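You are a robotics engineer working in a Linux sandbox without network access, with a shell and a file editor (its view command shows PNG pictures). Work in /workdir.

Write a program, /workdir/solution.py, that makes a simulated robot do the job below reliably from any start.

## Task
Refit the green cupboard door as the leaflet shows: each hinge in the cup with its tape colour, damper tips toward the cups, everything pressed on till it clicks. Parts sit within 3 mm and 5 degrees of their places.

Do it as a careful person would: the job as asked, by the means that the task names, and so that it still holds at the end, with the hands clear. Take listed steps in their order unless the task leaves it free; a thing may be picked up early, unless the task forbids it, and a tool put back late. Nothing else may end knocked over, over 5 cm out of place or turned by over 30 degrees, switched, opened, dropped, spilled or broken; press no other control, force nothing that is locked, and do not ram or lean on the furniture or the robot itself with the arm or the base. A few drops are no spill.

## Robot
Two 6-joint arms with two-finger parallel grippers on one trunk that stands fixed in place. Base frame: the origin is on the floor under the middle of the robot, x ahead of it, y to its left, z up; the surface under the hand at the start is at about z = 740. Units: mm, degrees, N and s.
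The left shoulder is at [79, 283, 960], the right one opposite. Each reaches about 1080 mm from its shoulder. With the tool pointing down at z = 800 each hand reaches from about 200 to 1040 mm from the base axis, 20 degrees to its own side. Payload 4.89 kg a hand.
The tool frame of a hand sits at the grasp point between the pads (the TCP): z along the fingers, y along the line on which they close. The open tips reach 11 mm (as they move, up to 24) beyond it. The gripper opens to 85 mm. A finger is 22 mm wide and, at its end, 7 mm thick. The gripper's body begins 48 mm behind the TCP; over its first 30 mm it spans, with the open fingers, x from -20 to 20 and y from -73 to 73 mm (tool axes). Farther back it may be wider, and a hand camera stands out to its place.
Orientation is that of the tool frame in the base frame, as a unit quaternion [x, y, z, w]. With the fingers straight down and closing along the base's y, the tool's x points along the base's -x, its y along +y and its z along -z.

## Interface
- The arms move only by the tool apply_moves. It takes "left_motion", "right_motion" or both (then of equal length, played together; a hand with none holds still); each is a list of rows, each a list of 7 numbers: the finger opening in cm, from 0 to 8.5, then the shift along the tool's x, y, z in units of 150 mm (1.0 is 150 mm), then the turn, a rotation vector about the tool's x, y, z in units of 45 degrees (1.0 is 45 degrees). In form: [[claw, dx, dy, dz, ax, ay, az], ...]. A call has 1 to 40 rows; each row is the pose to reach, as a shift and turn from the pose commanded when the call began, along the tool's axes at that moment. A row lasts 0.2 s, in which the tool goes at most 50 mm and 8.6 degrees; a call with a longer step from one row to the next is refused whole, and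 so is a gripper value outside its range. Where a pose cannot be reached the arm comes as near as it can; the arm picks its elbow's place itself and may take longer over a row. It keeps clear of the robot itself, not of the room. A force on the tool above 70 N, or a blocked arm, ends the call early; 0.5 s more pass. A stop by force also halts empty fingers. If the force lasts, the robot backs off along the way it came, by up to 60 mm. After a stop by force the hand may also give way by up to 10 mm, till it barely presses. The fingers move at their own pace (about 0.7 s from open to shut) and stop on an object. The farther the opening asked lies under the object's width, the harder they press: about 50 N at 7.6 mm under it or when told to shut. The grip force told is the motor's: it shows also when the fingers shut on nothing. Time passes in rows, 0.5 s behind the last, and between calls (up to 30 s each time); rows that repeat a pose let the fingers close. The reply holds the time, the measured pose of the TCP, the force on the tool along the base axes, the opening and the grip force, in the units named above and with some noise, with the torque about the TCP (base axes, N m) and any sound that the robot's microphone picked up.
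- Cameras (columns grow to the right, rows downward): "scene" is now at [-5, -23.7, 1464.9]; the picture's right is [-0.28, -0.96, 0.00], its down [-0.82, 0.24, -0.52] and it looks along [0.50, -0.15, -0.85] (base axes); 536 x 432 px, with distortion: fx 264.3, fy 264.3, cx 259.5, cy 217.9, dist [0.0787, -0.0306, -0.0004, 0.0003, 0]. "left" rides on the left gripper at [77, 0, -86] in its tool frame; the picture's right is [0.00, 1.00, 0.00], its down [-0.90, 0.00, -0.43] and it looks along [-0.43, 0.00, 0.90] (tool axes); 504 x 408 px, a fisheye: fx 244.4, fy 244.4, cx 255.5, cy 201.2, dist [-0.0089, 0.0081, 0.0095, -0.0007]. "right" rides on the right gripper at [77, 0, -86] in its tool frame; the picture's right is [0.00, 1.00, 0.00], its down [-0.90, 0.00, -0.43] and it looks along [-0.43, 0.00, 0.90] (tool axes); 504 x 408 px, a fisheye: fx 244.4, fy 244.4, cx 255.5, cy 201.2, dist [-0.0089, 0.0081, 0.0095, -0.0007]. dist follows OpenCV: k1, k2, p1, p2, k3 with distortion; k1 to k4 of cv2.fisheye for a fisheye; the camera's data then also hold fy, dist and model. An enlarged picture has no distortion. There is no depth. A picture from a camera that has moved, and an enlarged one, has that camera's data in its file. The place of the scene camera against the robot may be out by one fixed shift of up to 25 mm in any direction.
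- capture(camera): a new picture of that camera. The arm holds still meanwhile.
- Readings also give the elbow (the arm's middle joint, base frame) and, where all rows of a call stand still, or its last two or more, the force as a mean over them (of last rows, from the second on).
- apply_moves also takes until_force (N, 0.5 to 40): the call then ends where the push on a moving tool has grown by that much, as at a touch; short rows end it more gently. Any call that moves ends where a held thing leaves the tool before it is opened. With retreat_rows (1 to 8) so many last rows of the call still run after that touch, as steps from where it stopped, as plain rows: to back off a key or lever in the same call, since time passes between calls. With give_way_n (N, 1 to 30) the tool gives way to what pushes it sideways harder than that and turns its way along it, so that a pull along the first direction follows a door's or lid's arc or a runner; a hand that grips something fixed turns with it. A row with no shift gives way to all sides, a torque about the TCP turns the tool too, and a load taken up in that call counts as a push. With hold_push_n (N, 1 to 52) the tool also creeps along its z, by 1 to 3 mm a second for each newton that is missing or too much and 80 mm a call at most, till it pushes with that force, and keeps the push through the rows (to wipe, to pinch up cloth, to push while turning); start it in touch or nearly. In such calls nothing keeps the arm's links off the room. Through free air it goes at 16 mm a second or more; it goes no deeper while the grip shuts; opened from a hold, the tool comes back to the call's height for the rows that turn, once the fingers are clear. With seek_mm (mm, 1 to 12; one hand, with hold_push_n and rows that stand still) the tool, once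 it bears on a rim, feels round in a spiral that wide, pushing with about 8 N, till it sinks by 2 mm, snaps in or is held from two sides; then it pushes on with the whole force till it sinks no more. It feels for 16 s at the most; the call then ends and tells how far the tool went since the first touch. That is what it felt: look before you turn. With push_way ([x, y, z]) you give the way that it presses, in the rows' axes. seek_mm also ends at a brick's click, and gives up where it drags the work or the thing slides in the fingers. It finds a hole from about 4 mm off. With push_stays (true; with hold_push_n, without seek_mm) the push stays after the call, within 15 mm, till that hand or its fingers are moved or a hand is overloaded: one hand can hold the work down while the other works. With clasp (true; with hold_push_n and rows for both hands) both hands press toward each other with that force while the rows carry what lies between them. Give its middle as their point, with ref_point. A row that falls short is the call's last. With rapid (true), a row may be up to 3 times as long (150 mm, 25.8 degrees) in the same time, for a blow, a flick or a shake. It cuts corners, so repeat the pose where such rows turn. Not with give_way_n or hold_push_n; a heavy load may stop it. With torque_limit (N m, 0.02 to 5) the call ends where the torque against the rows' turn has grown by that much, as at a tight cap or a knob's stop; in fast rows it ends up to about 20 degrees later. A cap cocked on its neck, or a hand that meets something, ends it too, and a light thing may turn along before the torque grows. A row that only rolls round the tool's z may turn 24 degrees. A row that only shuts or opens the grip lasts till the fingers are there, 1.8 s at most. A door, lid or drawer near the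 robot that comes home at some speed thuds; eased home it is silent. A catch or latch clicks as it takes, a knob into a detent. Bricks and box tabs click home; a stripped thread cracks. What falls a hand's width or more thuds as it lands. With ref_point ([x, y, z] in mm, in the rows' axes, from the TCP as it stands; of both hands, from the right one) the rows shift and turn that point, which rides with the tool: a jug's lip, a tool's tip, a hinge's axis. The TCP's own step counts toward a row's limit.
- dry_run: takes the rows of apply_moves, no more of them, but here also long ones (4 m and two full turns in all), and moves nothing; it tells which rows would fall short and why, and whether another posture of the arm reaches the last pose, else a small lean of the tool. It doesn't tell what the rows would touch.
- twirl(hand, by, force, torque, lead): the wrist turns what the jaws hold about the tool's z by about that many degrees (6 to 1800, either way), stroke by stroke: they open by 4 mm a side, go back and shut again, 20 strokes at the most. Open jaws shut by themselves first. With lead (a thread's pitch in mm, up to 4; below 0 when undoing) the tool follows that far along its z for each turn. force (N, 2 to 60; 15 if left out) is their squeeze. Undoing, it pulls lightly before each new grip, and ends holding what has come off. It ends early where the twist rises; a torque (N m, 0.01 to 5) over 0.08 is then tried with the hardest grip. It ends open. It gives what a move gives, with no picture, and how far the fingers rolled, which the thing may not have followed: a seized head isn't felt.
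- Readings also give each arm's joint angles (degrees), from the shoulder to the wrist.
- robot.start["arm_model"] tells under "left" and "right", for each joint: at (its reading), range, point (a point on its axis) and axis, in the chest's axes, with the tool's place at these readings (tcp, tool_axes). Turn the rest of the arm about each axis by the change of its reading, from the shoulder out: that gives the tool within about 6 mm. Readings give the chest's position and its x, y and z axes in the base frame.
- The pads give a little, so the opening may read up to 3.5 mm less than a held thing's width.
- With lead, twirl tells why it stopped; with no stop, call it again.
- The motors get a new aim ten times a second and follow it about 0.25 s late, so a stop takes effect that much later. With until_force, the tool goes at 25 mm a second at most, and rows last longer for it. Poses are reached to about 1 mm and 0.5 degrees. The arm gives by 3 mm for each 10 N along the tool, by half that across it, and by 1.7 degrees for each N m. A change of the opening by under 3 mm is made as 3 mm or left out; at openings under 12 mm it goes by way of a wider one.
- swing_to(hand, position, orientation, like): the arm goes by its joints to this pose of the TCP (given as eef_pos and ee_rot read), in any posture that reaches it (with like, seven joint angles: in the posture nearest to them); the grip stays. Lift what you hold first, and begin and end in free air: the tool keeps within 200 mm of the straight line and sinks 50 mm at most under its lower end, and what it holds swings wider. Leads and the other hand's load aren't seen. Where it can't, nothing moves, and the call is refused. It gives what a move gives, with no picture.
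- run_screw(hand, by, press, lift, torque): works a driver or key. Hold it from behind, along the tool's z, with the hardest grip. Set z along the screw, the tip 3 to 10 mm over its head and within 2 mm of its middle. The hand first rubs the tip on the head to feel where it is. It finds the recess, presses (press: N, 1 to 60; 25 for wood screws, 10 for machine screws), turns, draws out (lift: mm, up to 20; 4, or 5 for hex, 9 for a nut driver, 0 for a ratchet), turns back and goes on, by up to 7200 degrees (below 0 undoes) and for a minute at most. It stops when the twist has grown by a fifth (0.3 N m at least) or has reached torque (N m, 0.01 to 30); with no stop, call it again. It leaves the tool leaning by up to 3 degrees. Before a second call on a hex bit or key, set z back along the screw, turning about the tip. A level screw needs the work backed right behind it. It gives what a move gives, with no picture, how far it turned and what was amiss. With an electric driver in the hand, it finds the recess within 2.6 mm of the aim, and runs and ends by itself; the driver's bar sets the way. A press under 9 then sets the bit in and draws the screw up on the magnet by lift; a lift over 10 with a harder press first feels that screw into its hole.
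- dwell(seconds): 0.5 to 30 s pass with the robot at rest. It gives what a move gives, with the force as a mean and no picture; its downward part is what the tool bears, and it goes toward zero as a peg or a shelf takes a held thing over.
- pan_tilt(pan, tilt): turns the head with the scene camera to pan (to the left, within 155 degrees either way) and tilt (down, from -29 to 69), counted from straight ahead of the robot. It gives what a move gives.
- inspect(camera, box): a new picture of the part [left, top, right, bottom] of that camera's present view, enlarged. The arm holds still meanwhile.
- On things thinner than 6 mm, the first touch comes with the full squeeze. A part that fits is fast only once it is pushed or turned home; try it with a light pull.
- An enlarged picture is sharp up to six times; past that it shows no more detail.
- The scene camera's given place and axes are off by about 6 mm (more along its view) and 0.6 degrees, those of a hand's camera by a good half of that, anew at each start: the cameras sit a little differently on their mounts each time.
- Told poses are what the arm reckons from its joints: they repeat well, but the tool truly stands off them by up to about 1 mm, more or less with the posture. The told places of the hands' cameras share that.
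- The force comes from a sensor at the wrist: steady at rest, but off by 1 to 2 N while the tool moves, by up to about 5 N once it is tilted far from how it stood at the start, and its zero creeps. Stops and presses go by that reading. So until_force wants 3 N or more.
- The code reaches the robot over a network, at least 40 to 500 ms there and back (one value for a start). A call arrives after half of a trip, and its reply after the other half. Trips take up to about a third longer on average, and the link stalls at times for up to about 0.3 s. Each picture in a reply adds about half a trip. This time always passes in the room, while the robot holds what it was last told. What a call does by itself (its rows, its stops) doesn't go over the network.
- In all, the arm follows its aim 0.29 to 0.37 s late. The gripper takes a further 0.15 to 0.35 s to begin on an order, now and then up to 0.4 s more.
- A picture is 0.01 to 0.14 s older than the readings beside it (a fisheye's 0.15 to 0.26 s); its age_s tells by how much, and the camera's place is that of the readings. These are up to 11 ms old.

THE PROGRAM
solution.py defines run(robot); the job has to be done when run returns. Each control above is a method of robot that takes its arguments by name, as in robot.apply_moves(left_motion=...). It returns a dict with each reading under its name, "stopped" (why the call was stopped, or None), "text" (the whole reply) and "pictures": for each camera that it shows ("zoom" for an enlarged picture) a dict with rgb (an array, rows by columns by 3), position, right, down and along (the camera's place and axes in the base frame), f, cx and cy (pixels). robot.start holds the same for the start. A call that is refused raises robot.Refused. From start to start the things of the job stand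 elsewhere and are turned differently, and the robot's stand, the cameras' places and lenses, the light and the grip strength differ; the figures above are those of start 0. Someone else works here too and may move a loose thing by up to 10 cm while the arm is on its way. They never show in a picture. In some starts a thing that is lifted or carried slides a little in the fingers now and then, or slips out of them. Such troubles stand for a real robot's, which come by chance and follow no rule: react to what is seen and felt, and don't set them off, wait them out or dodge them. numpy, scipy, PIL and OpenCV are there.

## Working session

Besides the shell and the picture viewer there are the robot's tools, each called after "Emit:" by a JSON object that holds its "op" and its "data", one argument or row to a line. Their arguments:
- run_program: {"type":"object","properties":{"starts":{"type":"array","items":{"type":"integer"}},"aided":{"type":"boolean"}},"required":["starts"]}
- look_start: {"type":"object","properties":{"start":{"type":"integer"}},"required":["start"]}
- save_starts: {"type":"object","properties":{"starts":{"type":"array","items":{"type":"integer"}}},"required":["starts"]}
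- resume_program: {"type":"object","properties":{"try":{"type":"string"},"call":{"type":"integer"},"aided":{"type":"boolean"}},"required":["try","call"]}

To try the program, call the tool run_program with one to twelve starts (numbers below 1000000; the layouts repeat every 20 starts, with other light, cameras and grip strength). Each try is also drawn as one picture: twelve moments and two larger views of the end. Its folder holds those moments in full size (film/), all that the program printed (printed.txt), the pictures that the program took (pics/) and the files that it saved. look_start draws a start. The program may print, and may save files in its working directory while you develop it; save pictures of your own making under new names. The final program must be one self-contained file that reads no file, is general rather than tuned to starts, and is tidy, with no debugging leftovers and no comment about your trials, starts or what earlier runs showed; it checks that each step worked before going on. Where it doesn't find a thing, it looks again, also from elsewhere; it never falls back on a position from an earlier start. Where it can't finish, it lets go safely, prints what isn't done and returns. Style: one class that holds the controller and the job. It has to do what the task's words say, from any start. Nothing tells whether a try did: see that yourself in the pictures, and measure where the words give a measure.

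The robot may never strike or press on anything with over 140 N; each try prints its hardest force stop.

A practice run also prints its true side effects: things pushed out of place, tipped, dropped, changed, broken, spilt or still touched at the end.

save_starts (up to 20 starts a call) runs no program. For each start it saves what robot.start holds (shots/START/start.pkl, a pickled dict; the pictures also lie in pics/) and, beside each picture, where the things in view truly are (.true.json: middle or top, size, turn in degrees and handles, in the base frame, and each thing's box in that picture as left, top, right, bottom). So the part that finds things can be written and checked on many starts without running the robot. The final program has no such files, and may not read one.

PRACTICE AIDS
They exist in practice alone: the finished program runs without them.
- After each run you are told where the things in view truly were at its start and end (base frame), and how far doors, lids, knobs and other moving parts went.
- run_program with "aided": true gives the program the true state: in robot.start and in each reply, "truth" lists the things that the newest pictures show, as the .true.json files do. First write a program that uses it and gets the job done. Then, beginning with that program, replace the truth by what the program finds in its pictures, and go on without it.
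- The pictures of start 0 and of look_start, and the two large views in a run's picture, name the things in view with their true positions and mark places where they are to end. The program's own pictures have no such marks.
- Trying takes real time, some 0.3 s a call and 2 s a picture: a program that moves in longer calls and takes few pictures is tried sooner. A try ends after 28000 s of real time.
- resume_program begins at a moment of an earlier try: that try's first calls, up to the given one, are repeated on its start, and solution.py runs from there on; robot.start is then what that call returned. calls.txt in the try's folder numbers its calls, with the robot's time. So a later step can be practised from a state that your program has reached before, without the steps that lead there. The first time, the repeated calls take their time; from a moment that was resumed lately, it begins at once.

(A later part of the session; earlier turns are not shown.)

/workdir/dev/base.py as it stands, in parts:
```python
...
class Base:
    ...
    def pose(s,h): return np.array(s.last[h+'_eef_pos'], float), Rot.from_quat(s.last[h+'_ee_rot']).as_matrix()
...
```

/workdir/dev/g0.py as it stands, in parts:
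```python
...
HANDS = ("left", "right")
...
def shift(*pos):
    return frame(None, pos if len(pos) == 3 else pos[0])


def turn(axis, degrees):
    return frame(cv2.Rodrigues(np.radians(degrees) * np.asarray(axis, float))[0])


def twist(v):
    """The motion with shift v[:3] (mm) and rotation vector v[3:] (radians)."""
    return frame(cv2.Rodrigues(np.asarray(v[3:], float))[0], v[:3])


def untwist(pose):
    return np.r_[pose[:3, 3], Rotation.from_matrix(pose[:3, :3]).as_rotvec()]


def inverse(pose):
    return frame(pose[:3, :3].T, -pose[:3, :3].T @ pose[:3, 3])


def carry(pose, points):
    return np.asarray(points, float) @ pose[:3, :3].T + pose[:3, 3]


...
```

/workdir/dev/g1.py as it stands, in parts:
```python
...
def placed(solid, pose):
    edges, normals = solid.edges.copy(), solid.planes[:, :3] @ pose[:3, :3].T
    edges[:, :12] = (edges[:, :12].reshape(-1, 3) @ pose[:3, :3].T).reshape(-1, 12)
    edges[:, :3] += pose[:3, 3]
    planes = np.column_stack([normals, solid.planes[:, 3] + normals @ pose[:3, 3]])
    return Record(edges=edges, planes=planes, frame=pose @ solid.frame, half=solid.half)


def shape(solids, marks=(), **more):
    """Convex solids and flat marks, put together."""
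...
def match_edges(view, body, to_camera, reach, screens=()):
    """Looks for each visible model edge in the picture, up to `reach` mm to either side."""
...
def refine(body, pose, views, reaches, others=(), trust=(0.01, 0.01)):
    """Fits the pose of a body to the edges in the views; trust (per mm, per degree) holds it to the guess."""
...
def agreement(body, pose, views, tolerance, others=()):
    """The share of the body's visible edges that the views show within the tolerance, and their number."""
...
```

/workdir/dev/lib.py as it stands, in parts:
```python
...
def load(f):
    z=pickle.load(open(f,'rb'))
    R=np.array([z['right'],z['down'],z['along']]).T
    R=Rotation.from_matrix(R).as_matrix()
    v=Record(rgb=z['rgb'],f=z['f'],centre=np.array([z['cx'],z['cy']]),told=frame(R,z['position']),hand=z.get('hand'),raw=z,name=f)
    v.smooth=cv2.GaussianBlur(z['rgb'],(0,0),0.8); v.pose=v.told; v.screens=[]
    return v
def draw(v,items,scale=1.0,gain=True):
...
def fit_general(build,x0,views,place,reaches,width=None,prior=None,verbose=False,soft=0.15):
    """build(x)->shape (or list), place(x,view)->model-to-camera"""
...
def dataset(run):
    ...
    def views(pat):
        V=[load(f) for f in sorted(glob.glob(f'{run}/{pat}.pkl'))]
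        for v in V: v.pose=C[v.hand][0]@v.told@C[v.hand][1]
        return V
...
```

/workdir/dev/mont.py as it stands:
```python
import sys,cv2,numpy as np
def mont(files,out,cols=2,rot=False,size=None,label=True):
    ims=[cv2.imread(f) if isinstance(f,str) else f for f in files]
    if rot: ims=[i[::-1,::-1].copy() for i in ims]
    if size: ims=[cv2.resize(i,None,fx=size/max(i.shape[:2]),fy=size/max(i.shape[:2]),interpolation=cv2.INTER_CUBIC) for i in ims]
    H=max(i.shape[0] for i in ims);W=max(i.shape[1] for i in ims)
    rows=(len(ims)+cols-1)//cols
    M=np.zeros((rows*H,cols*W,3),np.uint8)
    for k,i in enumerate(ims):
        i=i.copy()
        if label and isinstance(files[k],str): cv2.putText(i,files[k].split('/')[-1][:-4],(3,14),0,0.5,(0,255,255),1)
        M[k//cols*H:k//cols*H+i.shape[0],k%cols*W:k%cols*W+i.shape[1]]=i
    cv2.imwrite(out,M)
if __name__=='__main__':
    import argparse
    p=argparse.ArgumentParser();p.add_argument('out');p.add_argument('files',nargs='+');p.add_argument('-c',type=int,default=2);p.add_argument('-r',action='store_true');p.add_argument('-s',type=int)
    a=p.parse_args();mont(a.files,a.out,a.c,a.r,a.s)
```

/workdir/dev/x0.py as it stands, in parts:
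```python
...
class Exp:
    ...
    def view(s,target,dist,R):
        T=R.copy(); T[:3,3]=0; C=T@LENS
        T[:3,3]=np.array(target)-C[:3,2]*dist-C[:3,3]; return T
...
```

View /tmp/a.png

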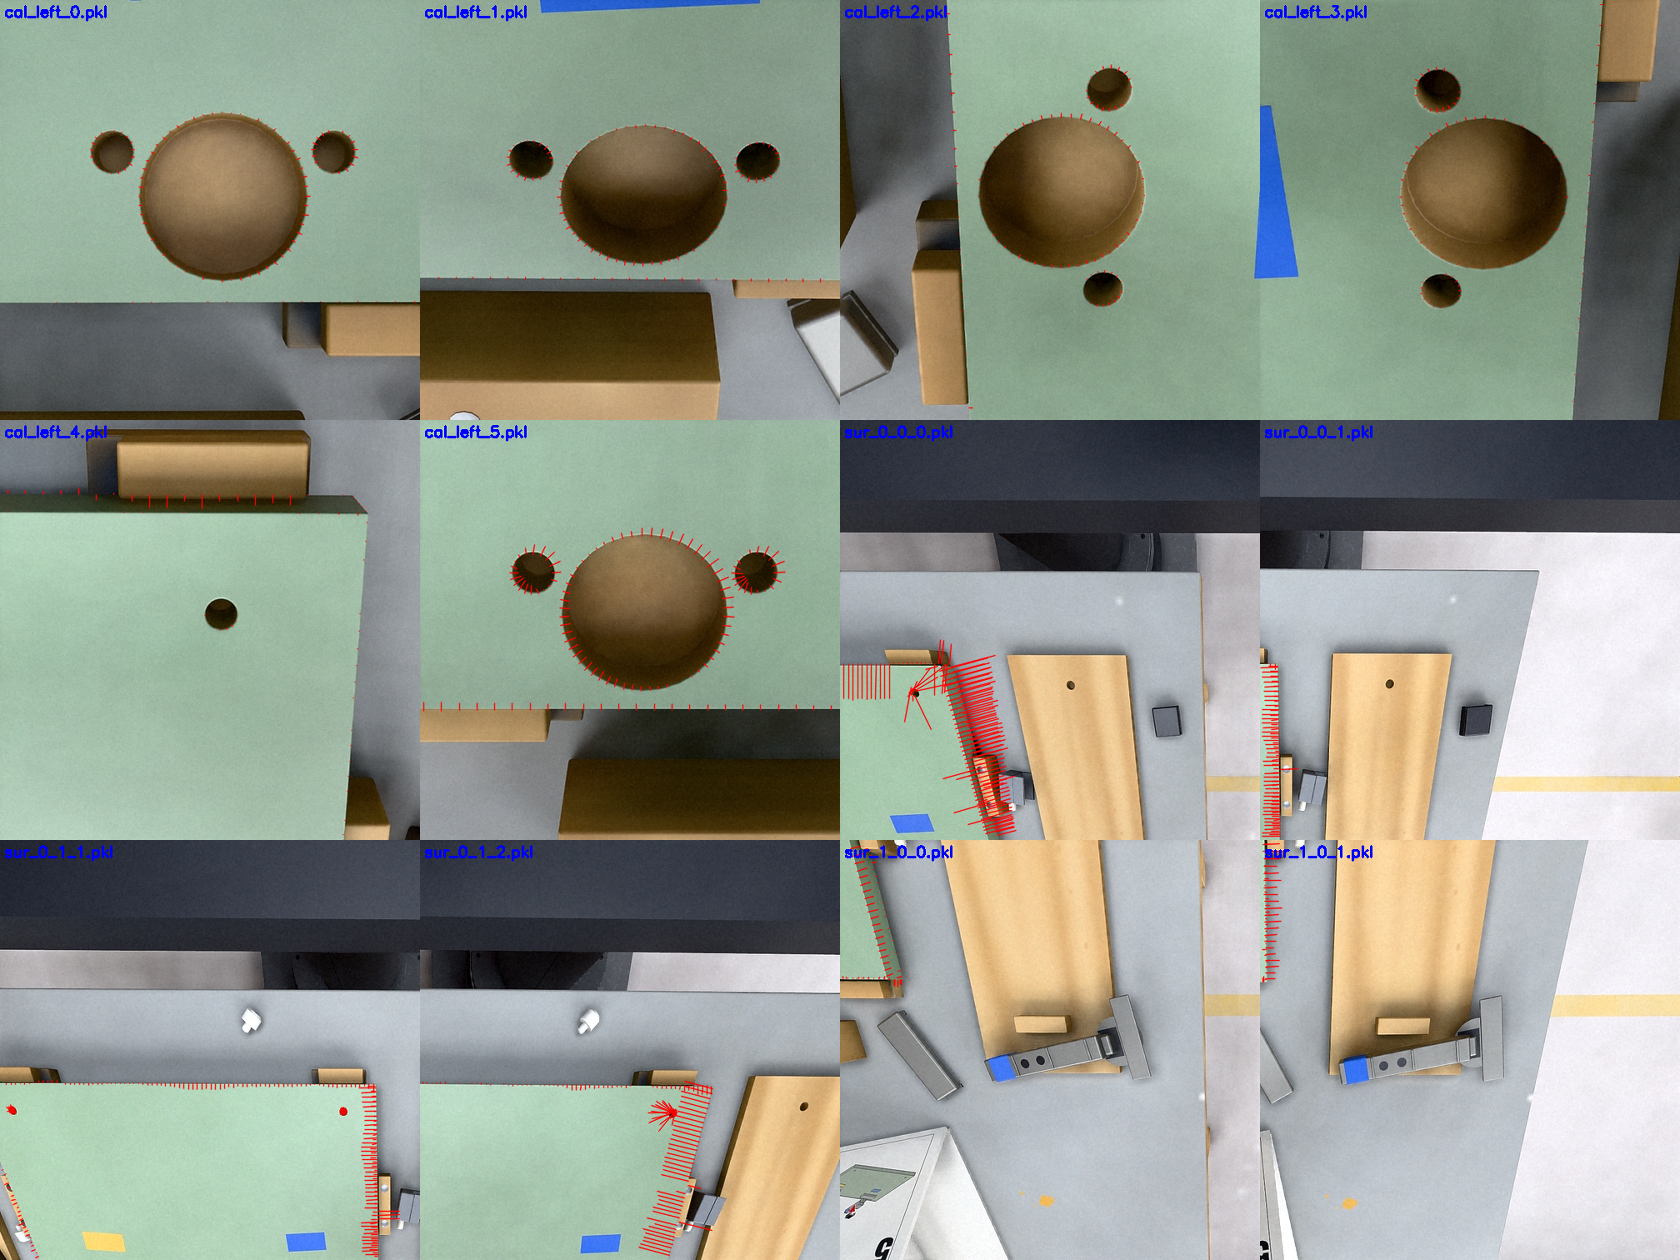

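```bash
cd /workdir; cat > /tmp/v.py <<'E'
for f in('g0','g1','g2','lib'): exec(open(f'dev/{f}.py').read())
d=dataset(21)
for v in d.views('sur_0*')[:4]: print({k:(np.round(x,2).tolist() if not isinstance(x,(str,dict)) else x) for k,x in v.raw.items() if k not in('rgb','tool','keys','gap')},v.rgb.shape)
for s in(21,20,22,25):
 d=dataset(s)
 for h in HANDS:
  V=[v for v in d.views('cal_*') if v.hand==h]; S=[v for v in d.views('sur_*') if v.hand==h]
  for v in V+S: v.screens=[]
  for name,mask in(('none',[0,0,0,0]),('f',[1,0,0,0]),('fxy',[1,1,0,0]),('tilt',[0,0,1,1])):
    place=lambda x,v: np.diag([1+x[12]*mask[0],1+x[12]*mask[0]+x[13]*mask[1],1,1])@inverse(v.told@twist(x[6:12]))@shift(d.D)@twist(x[:6]*[1,1,1,mask[2],mask[3],1])
    x0=np.r_[-d.C[h][0][:3,3],0,0,0,untwist(d.C[h][1]),0,0]
    x,M,r,N=fit_general(lambda x:DOOR,x0,V+S,place,[6,6,6,4,4,4,3,3,2,2],width=2)
    x,M,r,N=fit_general(lambda x:DOOR,x,V+S,place,[2,1.5,1.5,1,1,.6])
    sc=[agreement(DOOR,v.pose@place(x,v),[v],.3) for v in V+S]
    print(s,h,name,x*([1,1,1,57.3,57.3,57.3]*2+[100,100]),round(sum(a*b for a,b in sc)/sum(b for a,b in sc),2))
E
python3 /tmp/v.py
```

```text
{'position': [284.1, 311.6, 1160.6], 'right': [0.0, 1.0, -0.0], 'down': [0.9, 0.0, 0.43], 'along': [0.43, -0.0, -0.9], 'f': 472.8, 'cx': 467.7, 'cy': 550.8, 'age_s': 0.2, 'hand': 'left', 'box': [101, 14, 265, 177]} (504, 504, 3)
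{'position': [285.9, 64.9, 1161.5], 'right': [-0.0, 1.0, 0.0], 'down': [0.9, -0.0, 0.43], 'along': [0.43, 0.0, -0.9], 'f': 475.4, 'cx': 40.1, 'cy': 551.1, 'age_s': 0.22, 'hand': 'left', 'box': [245, 14, 408, 177]} (504, 504, 3)
{'position': [286.1, 64.9, 1161.5], 'right': [-0.0, 1.0, 0.0], 'down': [0.9, -0.0, 0.43], 'along': [0.43, 0.0, -0.9], 'f': 469.6, 'cx': 469.5, 'cy': 548.5, 'age_s': 0.19, 'hand': 'left', 'box': [100, 14, 264, 178]} (504, 504, 3)
{'position': [285.9, -179.0, 1161.7], 'right': [-0.0, 1.0, -0.0], 'down': [0.9, 0.0, 0.43], 'along': [0.43, -0.0, -0.9], 'f': 471.4, 'cx': 38.0, 'cy': 552.6, 'age_s': 0.2, 'hand': 'left', 'box': [246, 13, 409, 176]} (504, 504, 3)
21 left none [-0.16  0.4  -0.08  0.    0.   -0.01 -3.33  2.77 -4.58 -0.04  0.3  -0.01  0.    0.  ] 0.65
21 left f [-0.16  0.39 -0.22  0.    0.   -0.01 -3.42  2.   -1.97 -0.27  0.33  0.01 -1.3   0.  ] 0.62
21 left fxy [-0.19  0.41 -0.39  0.    0.   -0.02 -3.19  1.63 -1.25 -0.37  0.26 -0.02 -1.38 -0.36] 0.63
21 left tilt [-0.13  0.46  0.3  -0.47 -0.33 -0.02 -3.18  2.28 -5.64 -0.18  0.25 -0.02  0.    0.  ] 0.64
21 right none [ 1.24 -0.82 -0.9   0.    0.    0.05 -1.13 -1.71 -0.24 -0.26  0.12 -0.07  0.    0.  ] 0.68
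21 right f [ 1.16 -0.78 -0.74  0.    0.    0.07 -1.   -1.92  1.53 -0.32  0.09 -0.06 -0.7   0.  ] 0.7
21 right fxy [ 1.15 -0.77 -0.65  0.    0.    0.07 -1.02 -1.8   1.4  -0.29  0.1  -0.07 -0.67  0.09] 0.7
21 right tilt [ 1.14 -0.93 -0.76  0.14 -0.08  0.11 -1.09 -1.74 -0.33 -0.27  0.11 -0.07  0.    0.  ] 0.7
20 left none [ 0.86  0.28  0.32  0.    0.    0.02  0.52  2.09 -2.27  0.1   0.07 -0.    0.    0.  ] 0.78
20 left f [ 0.89  0.28  0.35  0.    0.    0.01  0.55  2.16 -3.32  0.1   0.06 -0.    0.3   0.  ] 0.79
20 left fxy [ 0.89  0.29  0.27  0.    0.    0.02  0.54  1.9  -3.06  0.03  0.07 -0.01  0.21 -0.17] 0.8
20 left tilt [ 0.88  0.27  0.34  0.03  0.06  0.02  0.51  2.07 -2.35  0.09  0.07 -0.01  0.    0.  ] 0.79
20 right none [ 0.1   1.18 -0.6   0.    0.    0.06  3.53 -0.02 -5.21 -0.38 -0.07 -0.05  0.    0.  ] 0.82
20 right f [ 0.1   1.17 -0.6   0.    0.    0.06  3.58 -0.07 -4.27 -0.4  -0.1  -0.04 -0.33  0.  ] 0.83
20 right fxy [ 0.1   1.17 -0.56  0.    0.    0.06  3.58  0.06 -4.49 -0.36 -0.09 -0.04 -0.26  0.08] 0.83
20 right tilt [ 0.08  1.16 -0.47  0.04  0.04  0.08  3.52 -0.01 -5.21 -0.38 -0.07 -0.05  0.    0.  ] 0.82
22 left none [-0.37  0.29 -0.03  0.    0.    0.01  2.84  2.43  1.15 -0.21  0.29 -0.07  0.    0.  ] 0.75
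22 left f [-0.37  0.29 -0.02  0.    0.    0.01  2.84  2.44  1.1  -0.21  0.29 -0.07  0.01  0.  ] 0.74
22 left fxy [-0.37  0.3   0.03  0.    0.    0.01  2.85  2.64  0.83 -0.14  0.29 -0.07  0.11  0.14] 0.75
22 left tilt [-0.4   0.32  0.25 -0.08  0.07 -0.01  2.84  2.48  1.13 -0.2   0.3  -0.06  0.    0.  ] 0.75
22 right none [ 0.76 -0.53  0.13  0.    0.   -0.    3.1   0.58  0.91 -0.32 -0.11  0.37  0.    0.  ] 0.82
22 right f [ 0.76 -0.53  0.13  0.    0.   -0.    3.1   0.58  1.03 -0.32 -0.11  0.37 -0.04  0.  ] 0.82
22 right fxy [ 0.76 -0.5   0.17  0.    0.   -0.    3.11  0.72  0.89 -0.29 -0.11  0.37 -0.    0.1 ] 0.82
22 right tilt [ 0.73 -0.54  0.41  0.07  0.09  0.02  3.09  0.62  0.9  -0.32 -0.1   0.37  0.    0.  ] 0.82
25 left none [ 0.99  0.41  0.21  0.    0.    0.07 -2.39  0.99  2.72  0.15  0.26 -0.4   0.    0.  ] 0.72
25 left f [ 0.99  0.42  0.21  0.    0.    0.07 -2.39  1.01  2.53  0.15  0.26 -0.4   0.06  0.  ] 0.72
25 left fxy [ 0.96  0.43  0.16  0.    0.    0.05 -2.36  0.85  2.94  0.11  0.25 -0.39 -0.09 -0.11] 0.71
25 left tilt [ 0.98  0.42  0.31 -0.05  0.    0.06 -2.36  0.97  2.66  0.14  0.25 -0.4   0.    0.  ] 0.72
25 right none [-0.37  0.15 -0.69  0.    0.    0.06  0.83 -2.71 -1.19  0.31  0.01 -0.07  0.    0.  ] 0.79
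25 right f [-0.38  0.15 -0.69  0.    0.    0.07  0.87 -2.76 -0.65  0.3   0.   -0.07 -0.18  0.  ] 0.79
25 right fxy [-0.38  0.15 -0.68  0.    0.    0.07  0.87 -2.74 -0.68  0.3   0.   -0.07 -0.17  0.01] 0.79
25 right tilt [-0.42  0.12 -0.53  0.08  0.    0.09  0.85 -2.68 -1.15  0.32  0.01 -0.08  0.    0.  ] 0.79
```

```bash
cd /workdir; cat > /tmp/v.py <<'E'
for f in('g0','g1','g2','lib'): exec(open(f'dev/{f}.py').read())
TOP=shape([box((-110,110),(-180,180),(-0.01,0),0,4)],[DOOR.edges[DOOR.owner>0]])
for s in(21,20,25):
 d=dataset(s)
 for h in HANDS:
  V=[v for v in d.views('cal_*')+d.views('sur_*') if v.hand==h]
  # per-view exact fit to get clean correspondences
  M=[]
  for v in V:
    P=refine(DOOR,shift(d.D),[v],(5,4,3,2,1.5,1,.7),trust=(.1,.3))
    m=match_edges(v,DOOR,inverse(v.pose)@P,.6)
    if m is not None and len(m.points)>30:
        m.w=m.strength*(m.points[:,2]>-1)*(abs(m.miss)<.5); M.append(m)
  def res(x,mask):
    x=x.copy(); x[12:]*=mask; out=[]
    for m in M:
        q=carry(inverse(m.view.told@twist(x[6:12]))@shift(d.D)@twist(x[:6]*[1,1,1,0,0,1]),m.points)
        r=np.hypot(q[:,0],q[:,1]); th=np.arctan2(r,q[:,2]); t2=th*(1+x[12]+x[13]*th**2)
        u=np.c_[q[:,:2]*(np.tan(t2)/r)[:,None]]*m.view.f+m.view.centre
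        out.append(((u-m.found)*m.normal).sum(1)/m.scale*m.w)
    return out
  for mask in([0,0],[1,0],[1,1]):
    x0=np.r_[-d.C[h][0][:3,3],0,0,0,untwist(d.C[h][1]),0,0]
    o=least_squares(lambda x:np.r_[np.concatenate(res(x,np.array(mask))),x*1e-3],x0,x_scale='jac')
    print(s,h,mask,o.x[[0,1,2,6,7,8,9,10,11,12,13]]*([1]*6+[57.3]*3+[100]*2),'| rms',np.array([np.sqrt((r**2).mean()) for r in res(o.x,np.array(mask))]))
E
python3 /tmp/v.py; python3 -c "
import pickle
for s in (0,1):
    st=pickle.load(open(f'/workdir/shots/{s}/start.pkl','rb'))
    print({k:v for k,v in st['pictures']['left'].items() if k!='rgb'})
"; cat /workdir/runs/007_start21/pics/000_left.json
```

```text
21 left [0, 0] [-0.23  0.45 -0.34 -2.57  2.18 -7.24 -0.25  0.04  0.    0.    0.  ] | rms [0.35 0.41 0.33 0.37 0.27 0.55 0.61 0.61 0.93 0.65 0.27 0.19 0.96 0.15]
21 left [1, 0] [-0.27  0.44 -0.2  -2.61  1.87 -3.2  -0.33  0.07 -0.04 -1.01  0.  ] | rms [0.2  0.22 0.13 0.16 0.09 0.44 0.51 0.61 0.87 0.66 0.24 0.17 1.01 0.25]
21 left [1, 1] [-0.3   0.43 -0.18 -2.49  1.59  0.12 -0.41  0.04 -0.02 -2.34  1.16] | rms [0.18 0.19 0.13 0.12 0.11 0.45 0.34 0.6  0.88 0.73 0.25 0.19 0.95 0.24]
21 right [0, 0] [ 1.29 -0.83 -0.69 -1.75 -2.59 -2.4  -0.57  0.26 -0.06  0.    0.  ] | rms [0.36 0.42 0.46 0.43 0.32 0.35 0.61 0.54 1.83 0.32 0.65]
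21 right [1, 0] [ 1.12 -0.92 -0.61 -1.13 -2.71  4.41 -0.6   0.09  0.01 -1.66  0.  ] | rms [0.25 0.13 0.4  0.31 0.31 0.19 0.79 0.45 1.06 0.3  0.65]
21 right [1, 1] [ 1.12 -0.92 -0.61 -1.13 -2.72  4.51 -0.6   0.09  0.   -1.7   0.05] | rms [0.25 0.13 0.4  0.31 0.31 0.19 0.8  0.45 1.06 0.3  0.64]
20 left [0, 0] [ 0.92  0.24  0.35  0.55  2.19 -2.24  0.11  0.06 -0.01  0.    0.  ] | rms [0.09 0.08 0.12 0.09 0.13 0.12 0.17 0.13 0.2  0.18 0.08 0.11 0.13]
20 left [1, 0] [ 0.92  0.23  0.34  0.57  2.19 -2.63  0.11  0.05 -0.01  0.09  0.  ] | rms [0.08 0.09 0.11 0.09 0.11 0.11 0.16 0.13 0.2  0.18 0.08 0.11 0.13]
20 left [1, 1] [ 0.93  0.24  0.34  0.56  2.21 -2.94  0.11  0.06 -0.01  0.2  -0.1 ] | rms [0.08 0.09 0.1  0.09 0.1  0.11 0.16 0.13 0.2  0.18 0.09 0.11 0.12]
20 right [0, 0] [ 0.13  1.17 -0.62  3.55 -0.08 -5.42 -0.4  -0.08 -0.05  0.    0.  ] | rms [0.09 0.13 0.11 0.07 0.14 0.12 0.25 0.21 0.1  0.13 0.15]
20 right [1, 0] [ 0.11  1.15 -0.6   3.61 -0.08 -4.54 -0.4  -0.1  -0.04 -0.21  0.  ] | rms [0.06 0.1  0.08 0.06 0.17 0.09 0.22 0.21 0.1  0.14 0.15]
20 right [1, 1] [ 0.11  1.15 -0.6   3.63 -0.07 -4.7  -0.39 -0.11 -0.04 -0.14 -0.07] | rms [0.06 0.1  0.08 0.06 0.16 0.09 0.22 0.2  0.09 0.14 0.15]
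25 left [0, 0] [ 0.86  0.53  0.24 -2.36  1.15  2.84  0.19  0.25 -0.36  0.    0.  ] | rms [0.06 0.08 0.08 0.07 0.15 0.23 0.31 0.4  0.24 0.19 0.87 1.   0.18 0.15]
25 left [1, 0] [ 0.85  0.53  0.24 -2.36  1.14  2.96  0.19  0.25 -0.36 -0.03  0.  ] | rms [0.06 0.08 0.08 0.07 0.16 0.23 0.31 0.4  0.24 0.19 0.88 1.   0.18 0.15]
25 left [1, 1] [ 0.85  0.52  0.24 -2.34  1.12  3.52  0.19  0.25 -0.36 -0.24  0.19] | rms [0.06 0.08 0.08 0.08 0.18 0.23 0.29 0.41 0.24 0.18 0.84 1.   0.19 0.15]
25 right [0, 0] [-0.37  0.15 -0.7   0.81 -2.69 -1.15  0.32  0.02 -0.07  0.    0.  ] | rms [0.09 0.09 0.09 0.1  0.06 0.07 0.2  0.26 0.03 0.22 0.22]
25 right [1, 0] [-0.37  0.14 -0.7   0.82 -2.69 -1.05  0.32  0.02 -0.07 -0.02  0.  ] | rms [0.09 0.09 0.09 0.1  0.06 0.06 0.21 0.26 0.04 0.22 0.22]
25 right [1, 1] [-0.37  0.15 -0.7   0.81 -2.71 -0.86  0.31  0.03 -0.08 -0.1   0.09] | rms [0.09 0.08 0.09 0.1  0.06 0.06 0.21 0.26 0.03 0.23 0.23]
{'position': array([ 509. ,  355.9, 1150.7]), 'right': array([-7.e-04,  1.e+00,  2.e-03]), 'down': array([ 9.027e-01, -3.000e-04,  4.303e-01]), 'along': array([ 0.4303,  0.0021, -0.9027]), 'f': 244.4, 'cx': 255.5, 'cy': 201.2, 'fy': 244.4, 'dist': array([-0.0089,  0.0081,  0.0095, -0.0007]), 'model': 'fisheye', 'age_s': 0.202}
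{'position': array([ 504.3,  415.1, 1125.6]), 'right': array([-2.8e-03,  1.0e+00, -2.0e-04]), 'down': array([0.9012, 0.0027, 0.4334]), 'along': array([ 0.4334,  0.001 , -0.9012]), 'f': 244.4, 'cx': 255.5, 'cy': 201.2, 'fy': 244.4, 'dist': array([-0.0089,  0.0081,  0.0095, -0.0007]), 'model': 'fisheye', 'age_s': 0.166}
{"position": [511.6, 412.3, 1146.4], "right": [0.0007, 1.0, -0.0017], "down": [0.9023, 0.0001, 0.4313], "along": [0.4313, -0.0017, -0.9023], "f": 244.4, "cx": 255.5, "cy": 201.2, "fy": 244.4, "dist": [-0.0089, 0.0081, 0.0095, -0.0007], "model": "fisheye", "age_s": 0.197}
```

```bash
cd /workdir; cat > /tmp/v.py <<'E'
for f in('g0','g1','g2','lib'): exec(open(f'dev/{f}.py').read())
for s in(21,20,25,22):
 d=dataset(s); print(open(d.run+'/calls.txt').read().split('\n')[5:9])
 for h in HANDS[:1]:
  V=[v for v in d.views('cal_*')+d.views('sur_*') if v.hand==h]
  M=np.median([untwist(inverse(v.raw['tool'][h])@v.told) for v in V],axis=0)
  for v in V:
    e=v.told@inverse(v.raw['tool'][h]@twist(M)); 
    print(v.name.split('/')[-1][:-4],v.told[:3,3]-(v.raw['tool'][h]@twist(M))[:3,3],deg(e)[3:],end=' | ')
  print()
E
python3 /tmp/v.py
```

```text
['6 10.4 s apply_moves', '7 10.5 s inspect', '8 14.2 s apply_moves', '9 14.3 s inspect']
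cal_left_0 [-0.1   0.45  0.08] [-0.12  0.03  0.02] | cal_left_1 [ 0.05 -0.17 -0.  ] [ 0.01  0.04 -0.01] | cal_left_2 [0.27 0.61 0.  ] [-0.18 -0.05 -0.04] | cal_left_3 [-0.77  0.97  0.21] [-0.05 -0.18  0.03] | cal_left_4 [-0.24  0.18  0.  ] [ 0.04 -0.05 -0.05] | cal_left_5 [-0.17  0.16  0.01] [ 0.   -0.01  0.04] | sur_0_0_0 [ 0.08 -0.04 -0.14] [ 0.03 -0.02  0.07] | sur_0_0_1 [-0.14  0.38 -0.1 ] [-0.11 -0.06  0.01] | sur_0_1_1 [ 0.06  0.38 -0.1 ] [-0.13 -0.06  0.01] | sur_0_1_2 [-0.01  0.46  0.16] [-0.12 -0.03 -0.03] | sur_1_0_0 [ 0.01  0.01 -0.1 ] [-0.    0.01 -0.02] | sur_1_0_1 [ 0.02 -0.26  0.07] [0.05 0.05 0.13] | sur_1_1_1 [ 0.02 -0.26  0.07] [0.07 0.06 0.13] | sur_1_1_2 [-0.59 -0.01  0.01] [-0.01 -0.12 -0.04] | 
['6 12.9 s apply_moves', '7 13.4 s inspect', '8 17.8 s apply_moves', '9 18.3 s inspect']
cal_left_0 [-0.3   0.7   0.42] [ 0.01 -0.    0.04] | cal_left_1 [ 0.07  0.   -0.29] [ 0.02  0.06 -0.01] | cal_left_2 [ 0.85 -0.75 -0.51] [-0.05 -0.1   0.01] | cal_left_3 [0.5  0.76 0.11] [ 0.24 -0.05  0.06] | cal_left_4 [ 0.09 -0.14 -0.12] [ 0.03  0.05 -0.02] | cal_left_5 [ 0.04  0.2  -0.57] [-0.04 -0.05  0.05] | sur_0_0_0 [ 0.  -0.3  0.1] [ 0.21 -0.02 -0.01] | sur_0_0_1 [-0.05  0.17  0.  ] [-0.06  0.04 -0.02] | sur_0_1_1 [-0.05  0.17  0.  ] [-0.05  0.04 -0.02] | sur_0_1_2 [ 0.03  0.23 -0.35] [ 0.   -0.01  0.05] | sur_1_0_0 [ 0.05 -0.45  0.  ] [ 0.11  0.08 -0.02] | sur_1_0_1 [-0.   -0.02  0.1 ] [ 0.   -0.03  0.04] | sur_1_1_1 [-0.   -0.12 -0.  ] [ 0.01 -0.02  0.04] | sur_1_1_2 [ 0.1  0.  -0.3] [-0.01 -0.01 -0.02] | 
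['6 12.5 s apply_moves', '7 12.7 s inspect', '8 16.8 s apply_moves', '9 17.0 s inspect']
cal_left_0 [-0.15  0.16  0.4 ] [-0.    0.    0.01] | cal_left_1 [ 0.18 -0.   -0.51] [ 0.08 -0.04 -0.08] | cal_left_2 [ 0.54 -0.38  0.03] [ 0.02 -0.16 -0.1 ] | cal_left_3 [0.44 0.9  0.02] [ 0.06 -0.08  0.08] | cal_left_4 [0.28 0.   0.21] [-0.03  0.06 -0.11] | cal_left_5 [-0.28  0.26  0.26] [-0.05  0.03  0.01] | sur_0_0_0 [ 0.16 -0.16 -0.24] [ 0.03 -0.   -0.1 ] | sur_0_0_1 [ 0.08 -0.38 -0.08] [-0.02 -0.    0.01] | sur_0_1_1 [-0.02 -0.48 -0.08] [-0.03 -0.    0.  ] | sur_0_1_2 [-0.02  0.11  0.12] [-0.06  0.05 -0.04] | sur_1_0_0 [ 0.01 -0.13 -0.04] [-0.01 -0.03  0.02] | sur_1_0_1 [ 0.1   0.73 -0.02] [0.11 0.07 0.02] | sur_1_1_1 [-0.    0.43  0.08] [0.12 0.06 0.03] | sur_1_1_2 [ 0.   -0.15 -0.34] [-0.01 -0.01  0.05] | 
['6 12.6 s apply_moves', '7 13.0 s inspect', '8 17.3 s apply_moves', '9 17.8 s inspect']
cal_left_0 [ 0.11  0.5  -0.19] [-0.13  0.    0.16] | cal_left_1 [ 0.29 -0.37  0.03] [0.07 0.01 0.02] | cal_left_2 [-0.3   1.07 -0.24] [-0.06  0.02 -0.03] | cal_left_3 [-0.82 -0.67  0.06] [ 0.02 -0.16 -0.02] | cal_left_4 [-0.07 -0.07  0.03] [ 0.01  0.01 -0.09] | cal_left_5 [-0.09  0.19  0.07] [-0.06 -0.08 -0.03] | sur_0_0_0 [-0.24  0.07 -0.43] [-0.07 -0.02  0.09] | sur_0_0_1 [-0.21  0.14 -0.29] [-0.12 -0.06  0.03] | sur_0_1_1 [-0.21  0.14 -0.29] [-0.11 -0.06  0.03] | sur_0_1_2 [-0.06  0.21  0.32] [-0.17 -0.01  0.07] | sur_1_0_0 [ 0.06 -0.15  0.16] [0.03 0.01 0.01] | sur_1_0_1 [ 0.29 -0.62  0.11] [ 0.12  0.01 -0.  ] | sur_1_1_1 [ 0.19 -0.62  0.11] [ 0.12  0.01 -0.  ] | sur_1_1_2 [-0.33 -0.24 -0.61] [ 0.08 -0.1   0.06] | 
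```

```bash
cd /workdir; cat > /tmp/v.py <<'E'
for f in('g0','g1','g2','lib'): exec(open(f'dev/{f}.py').read())
def leaf(a): 
    return shape([placed(box((0,1),(-210,210),(0,265/np.cos(np.radians(a))),0,4),shift(-96.5,0,0)@turn(Y,a)),box((-96.5,96.5),(-210,210),(0,1),0,4)])
out=[]
for s in(20,22,25):
  d=dataset(s); V=d.views('sur_1_*')
  t=[t for t in d.things if t['name']=='leaflet'][0]
  L=shift(*t['centre'][:2],740)@turn(Z,t['yaw']+90)
  print(s,[(a,round(float(agreement(leaf(a),L,V,1.5)[0]),2)) for a in range(24,39,1)])
  out+=[draw(v,[(leaf(30),L)])[::-1,::-1].copy() for v in (V[1],V[5])]
mont(out,'/tmp/a.png',3,size=400)
E
python3 /tmp/v.py; python3 dev/mont.py /tmp/b.png runs/007_start25/film/$(ls runs/007_start25/film | tail -1) -c 1;
```

```text
20 [(24, 0.61), (25, 0.62), (26, 0.63), (27, 0.63), (28, 0.63), (29, 0.64), (30, 0.63), (31, 0.61), (32, 0.6), (33, 0.59), (34, 0.59), (35, 0.59), (36, 0.59), (37, 0.59), (38, 0.59)]
22 [(24, 0.6), (25, 0.61), (26, 0.62), (27, 0.63), (28, 0.63), (29, 0.62), (30, 0.6), (31, 0.6), (32, 0.6), (33, 0.6), (34, 0.6), (35, 0.6), (36, 0.6), (37, 0.6), (38, 0.6)]
25 [(24, 0.69), (25, 0.68), (26, 0.69), (27, 0.7), (28, 0.69), (29, 0.68), (30, 0.66), (31, 0.66), (32, 0.66), (33, 0.66), (34, 0.66), (35, 0.67), (36, 0.66), (37, 0.66), (38, 0.66)]
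```

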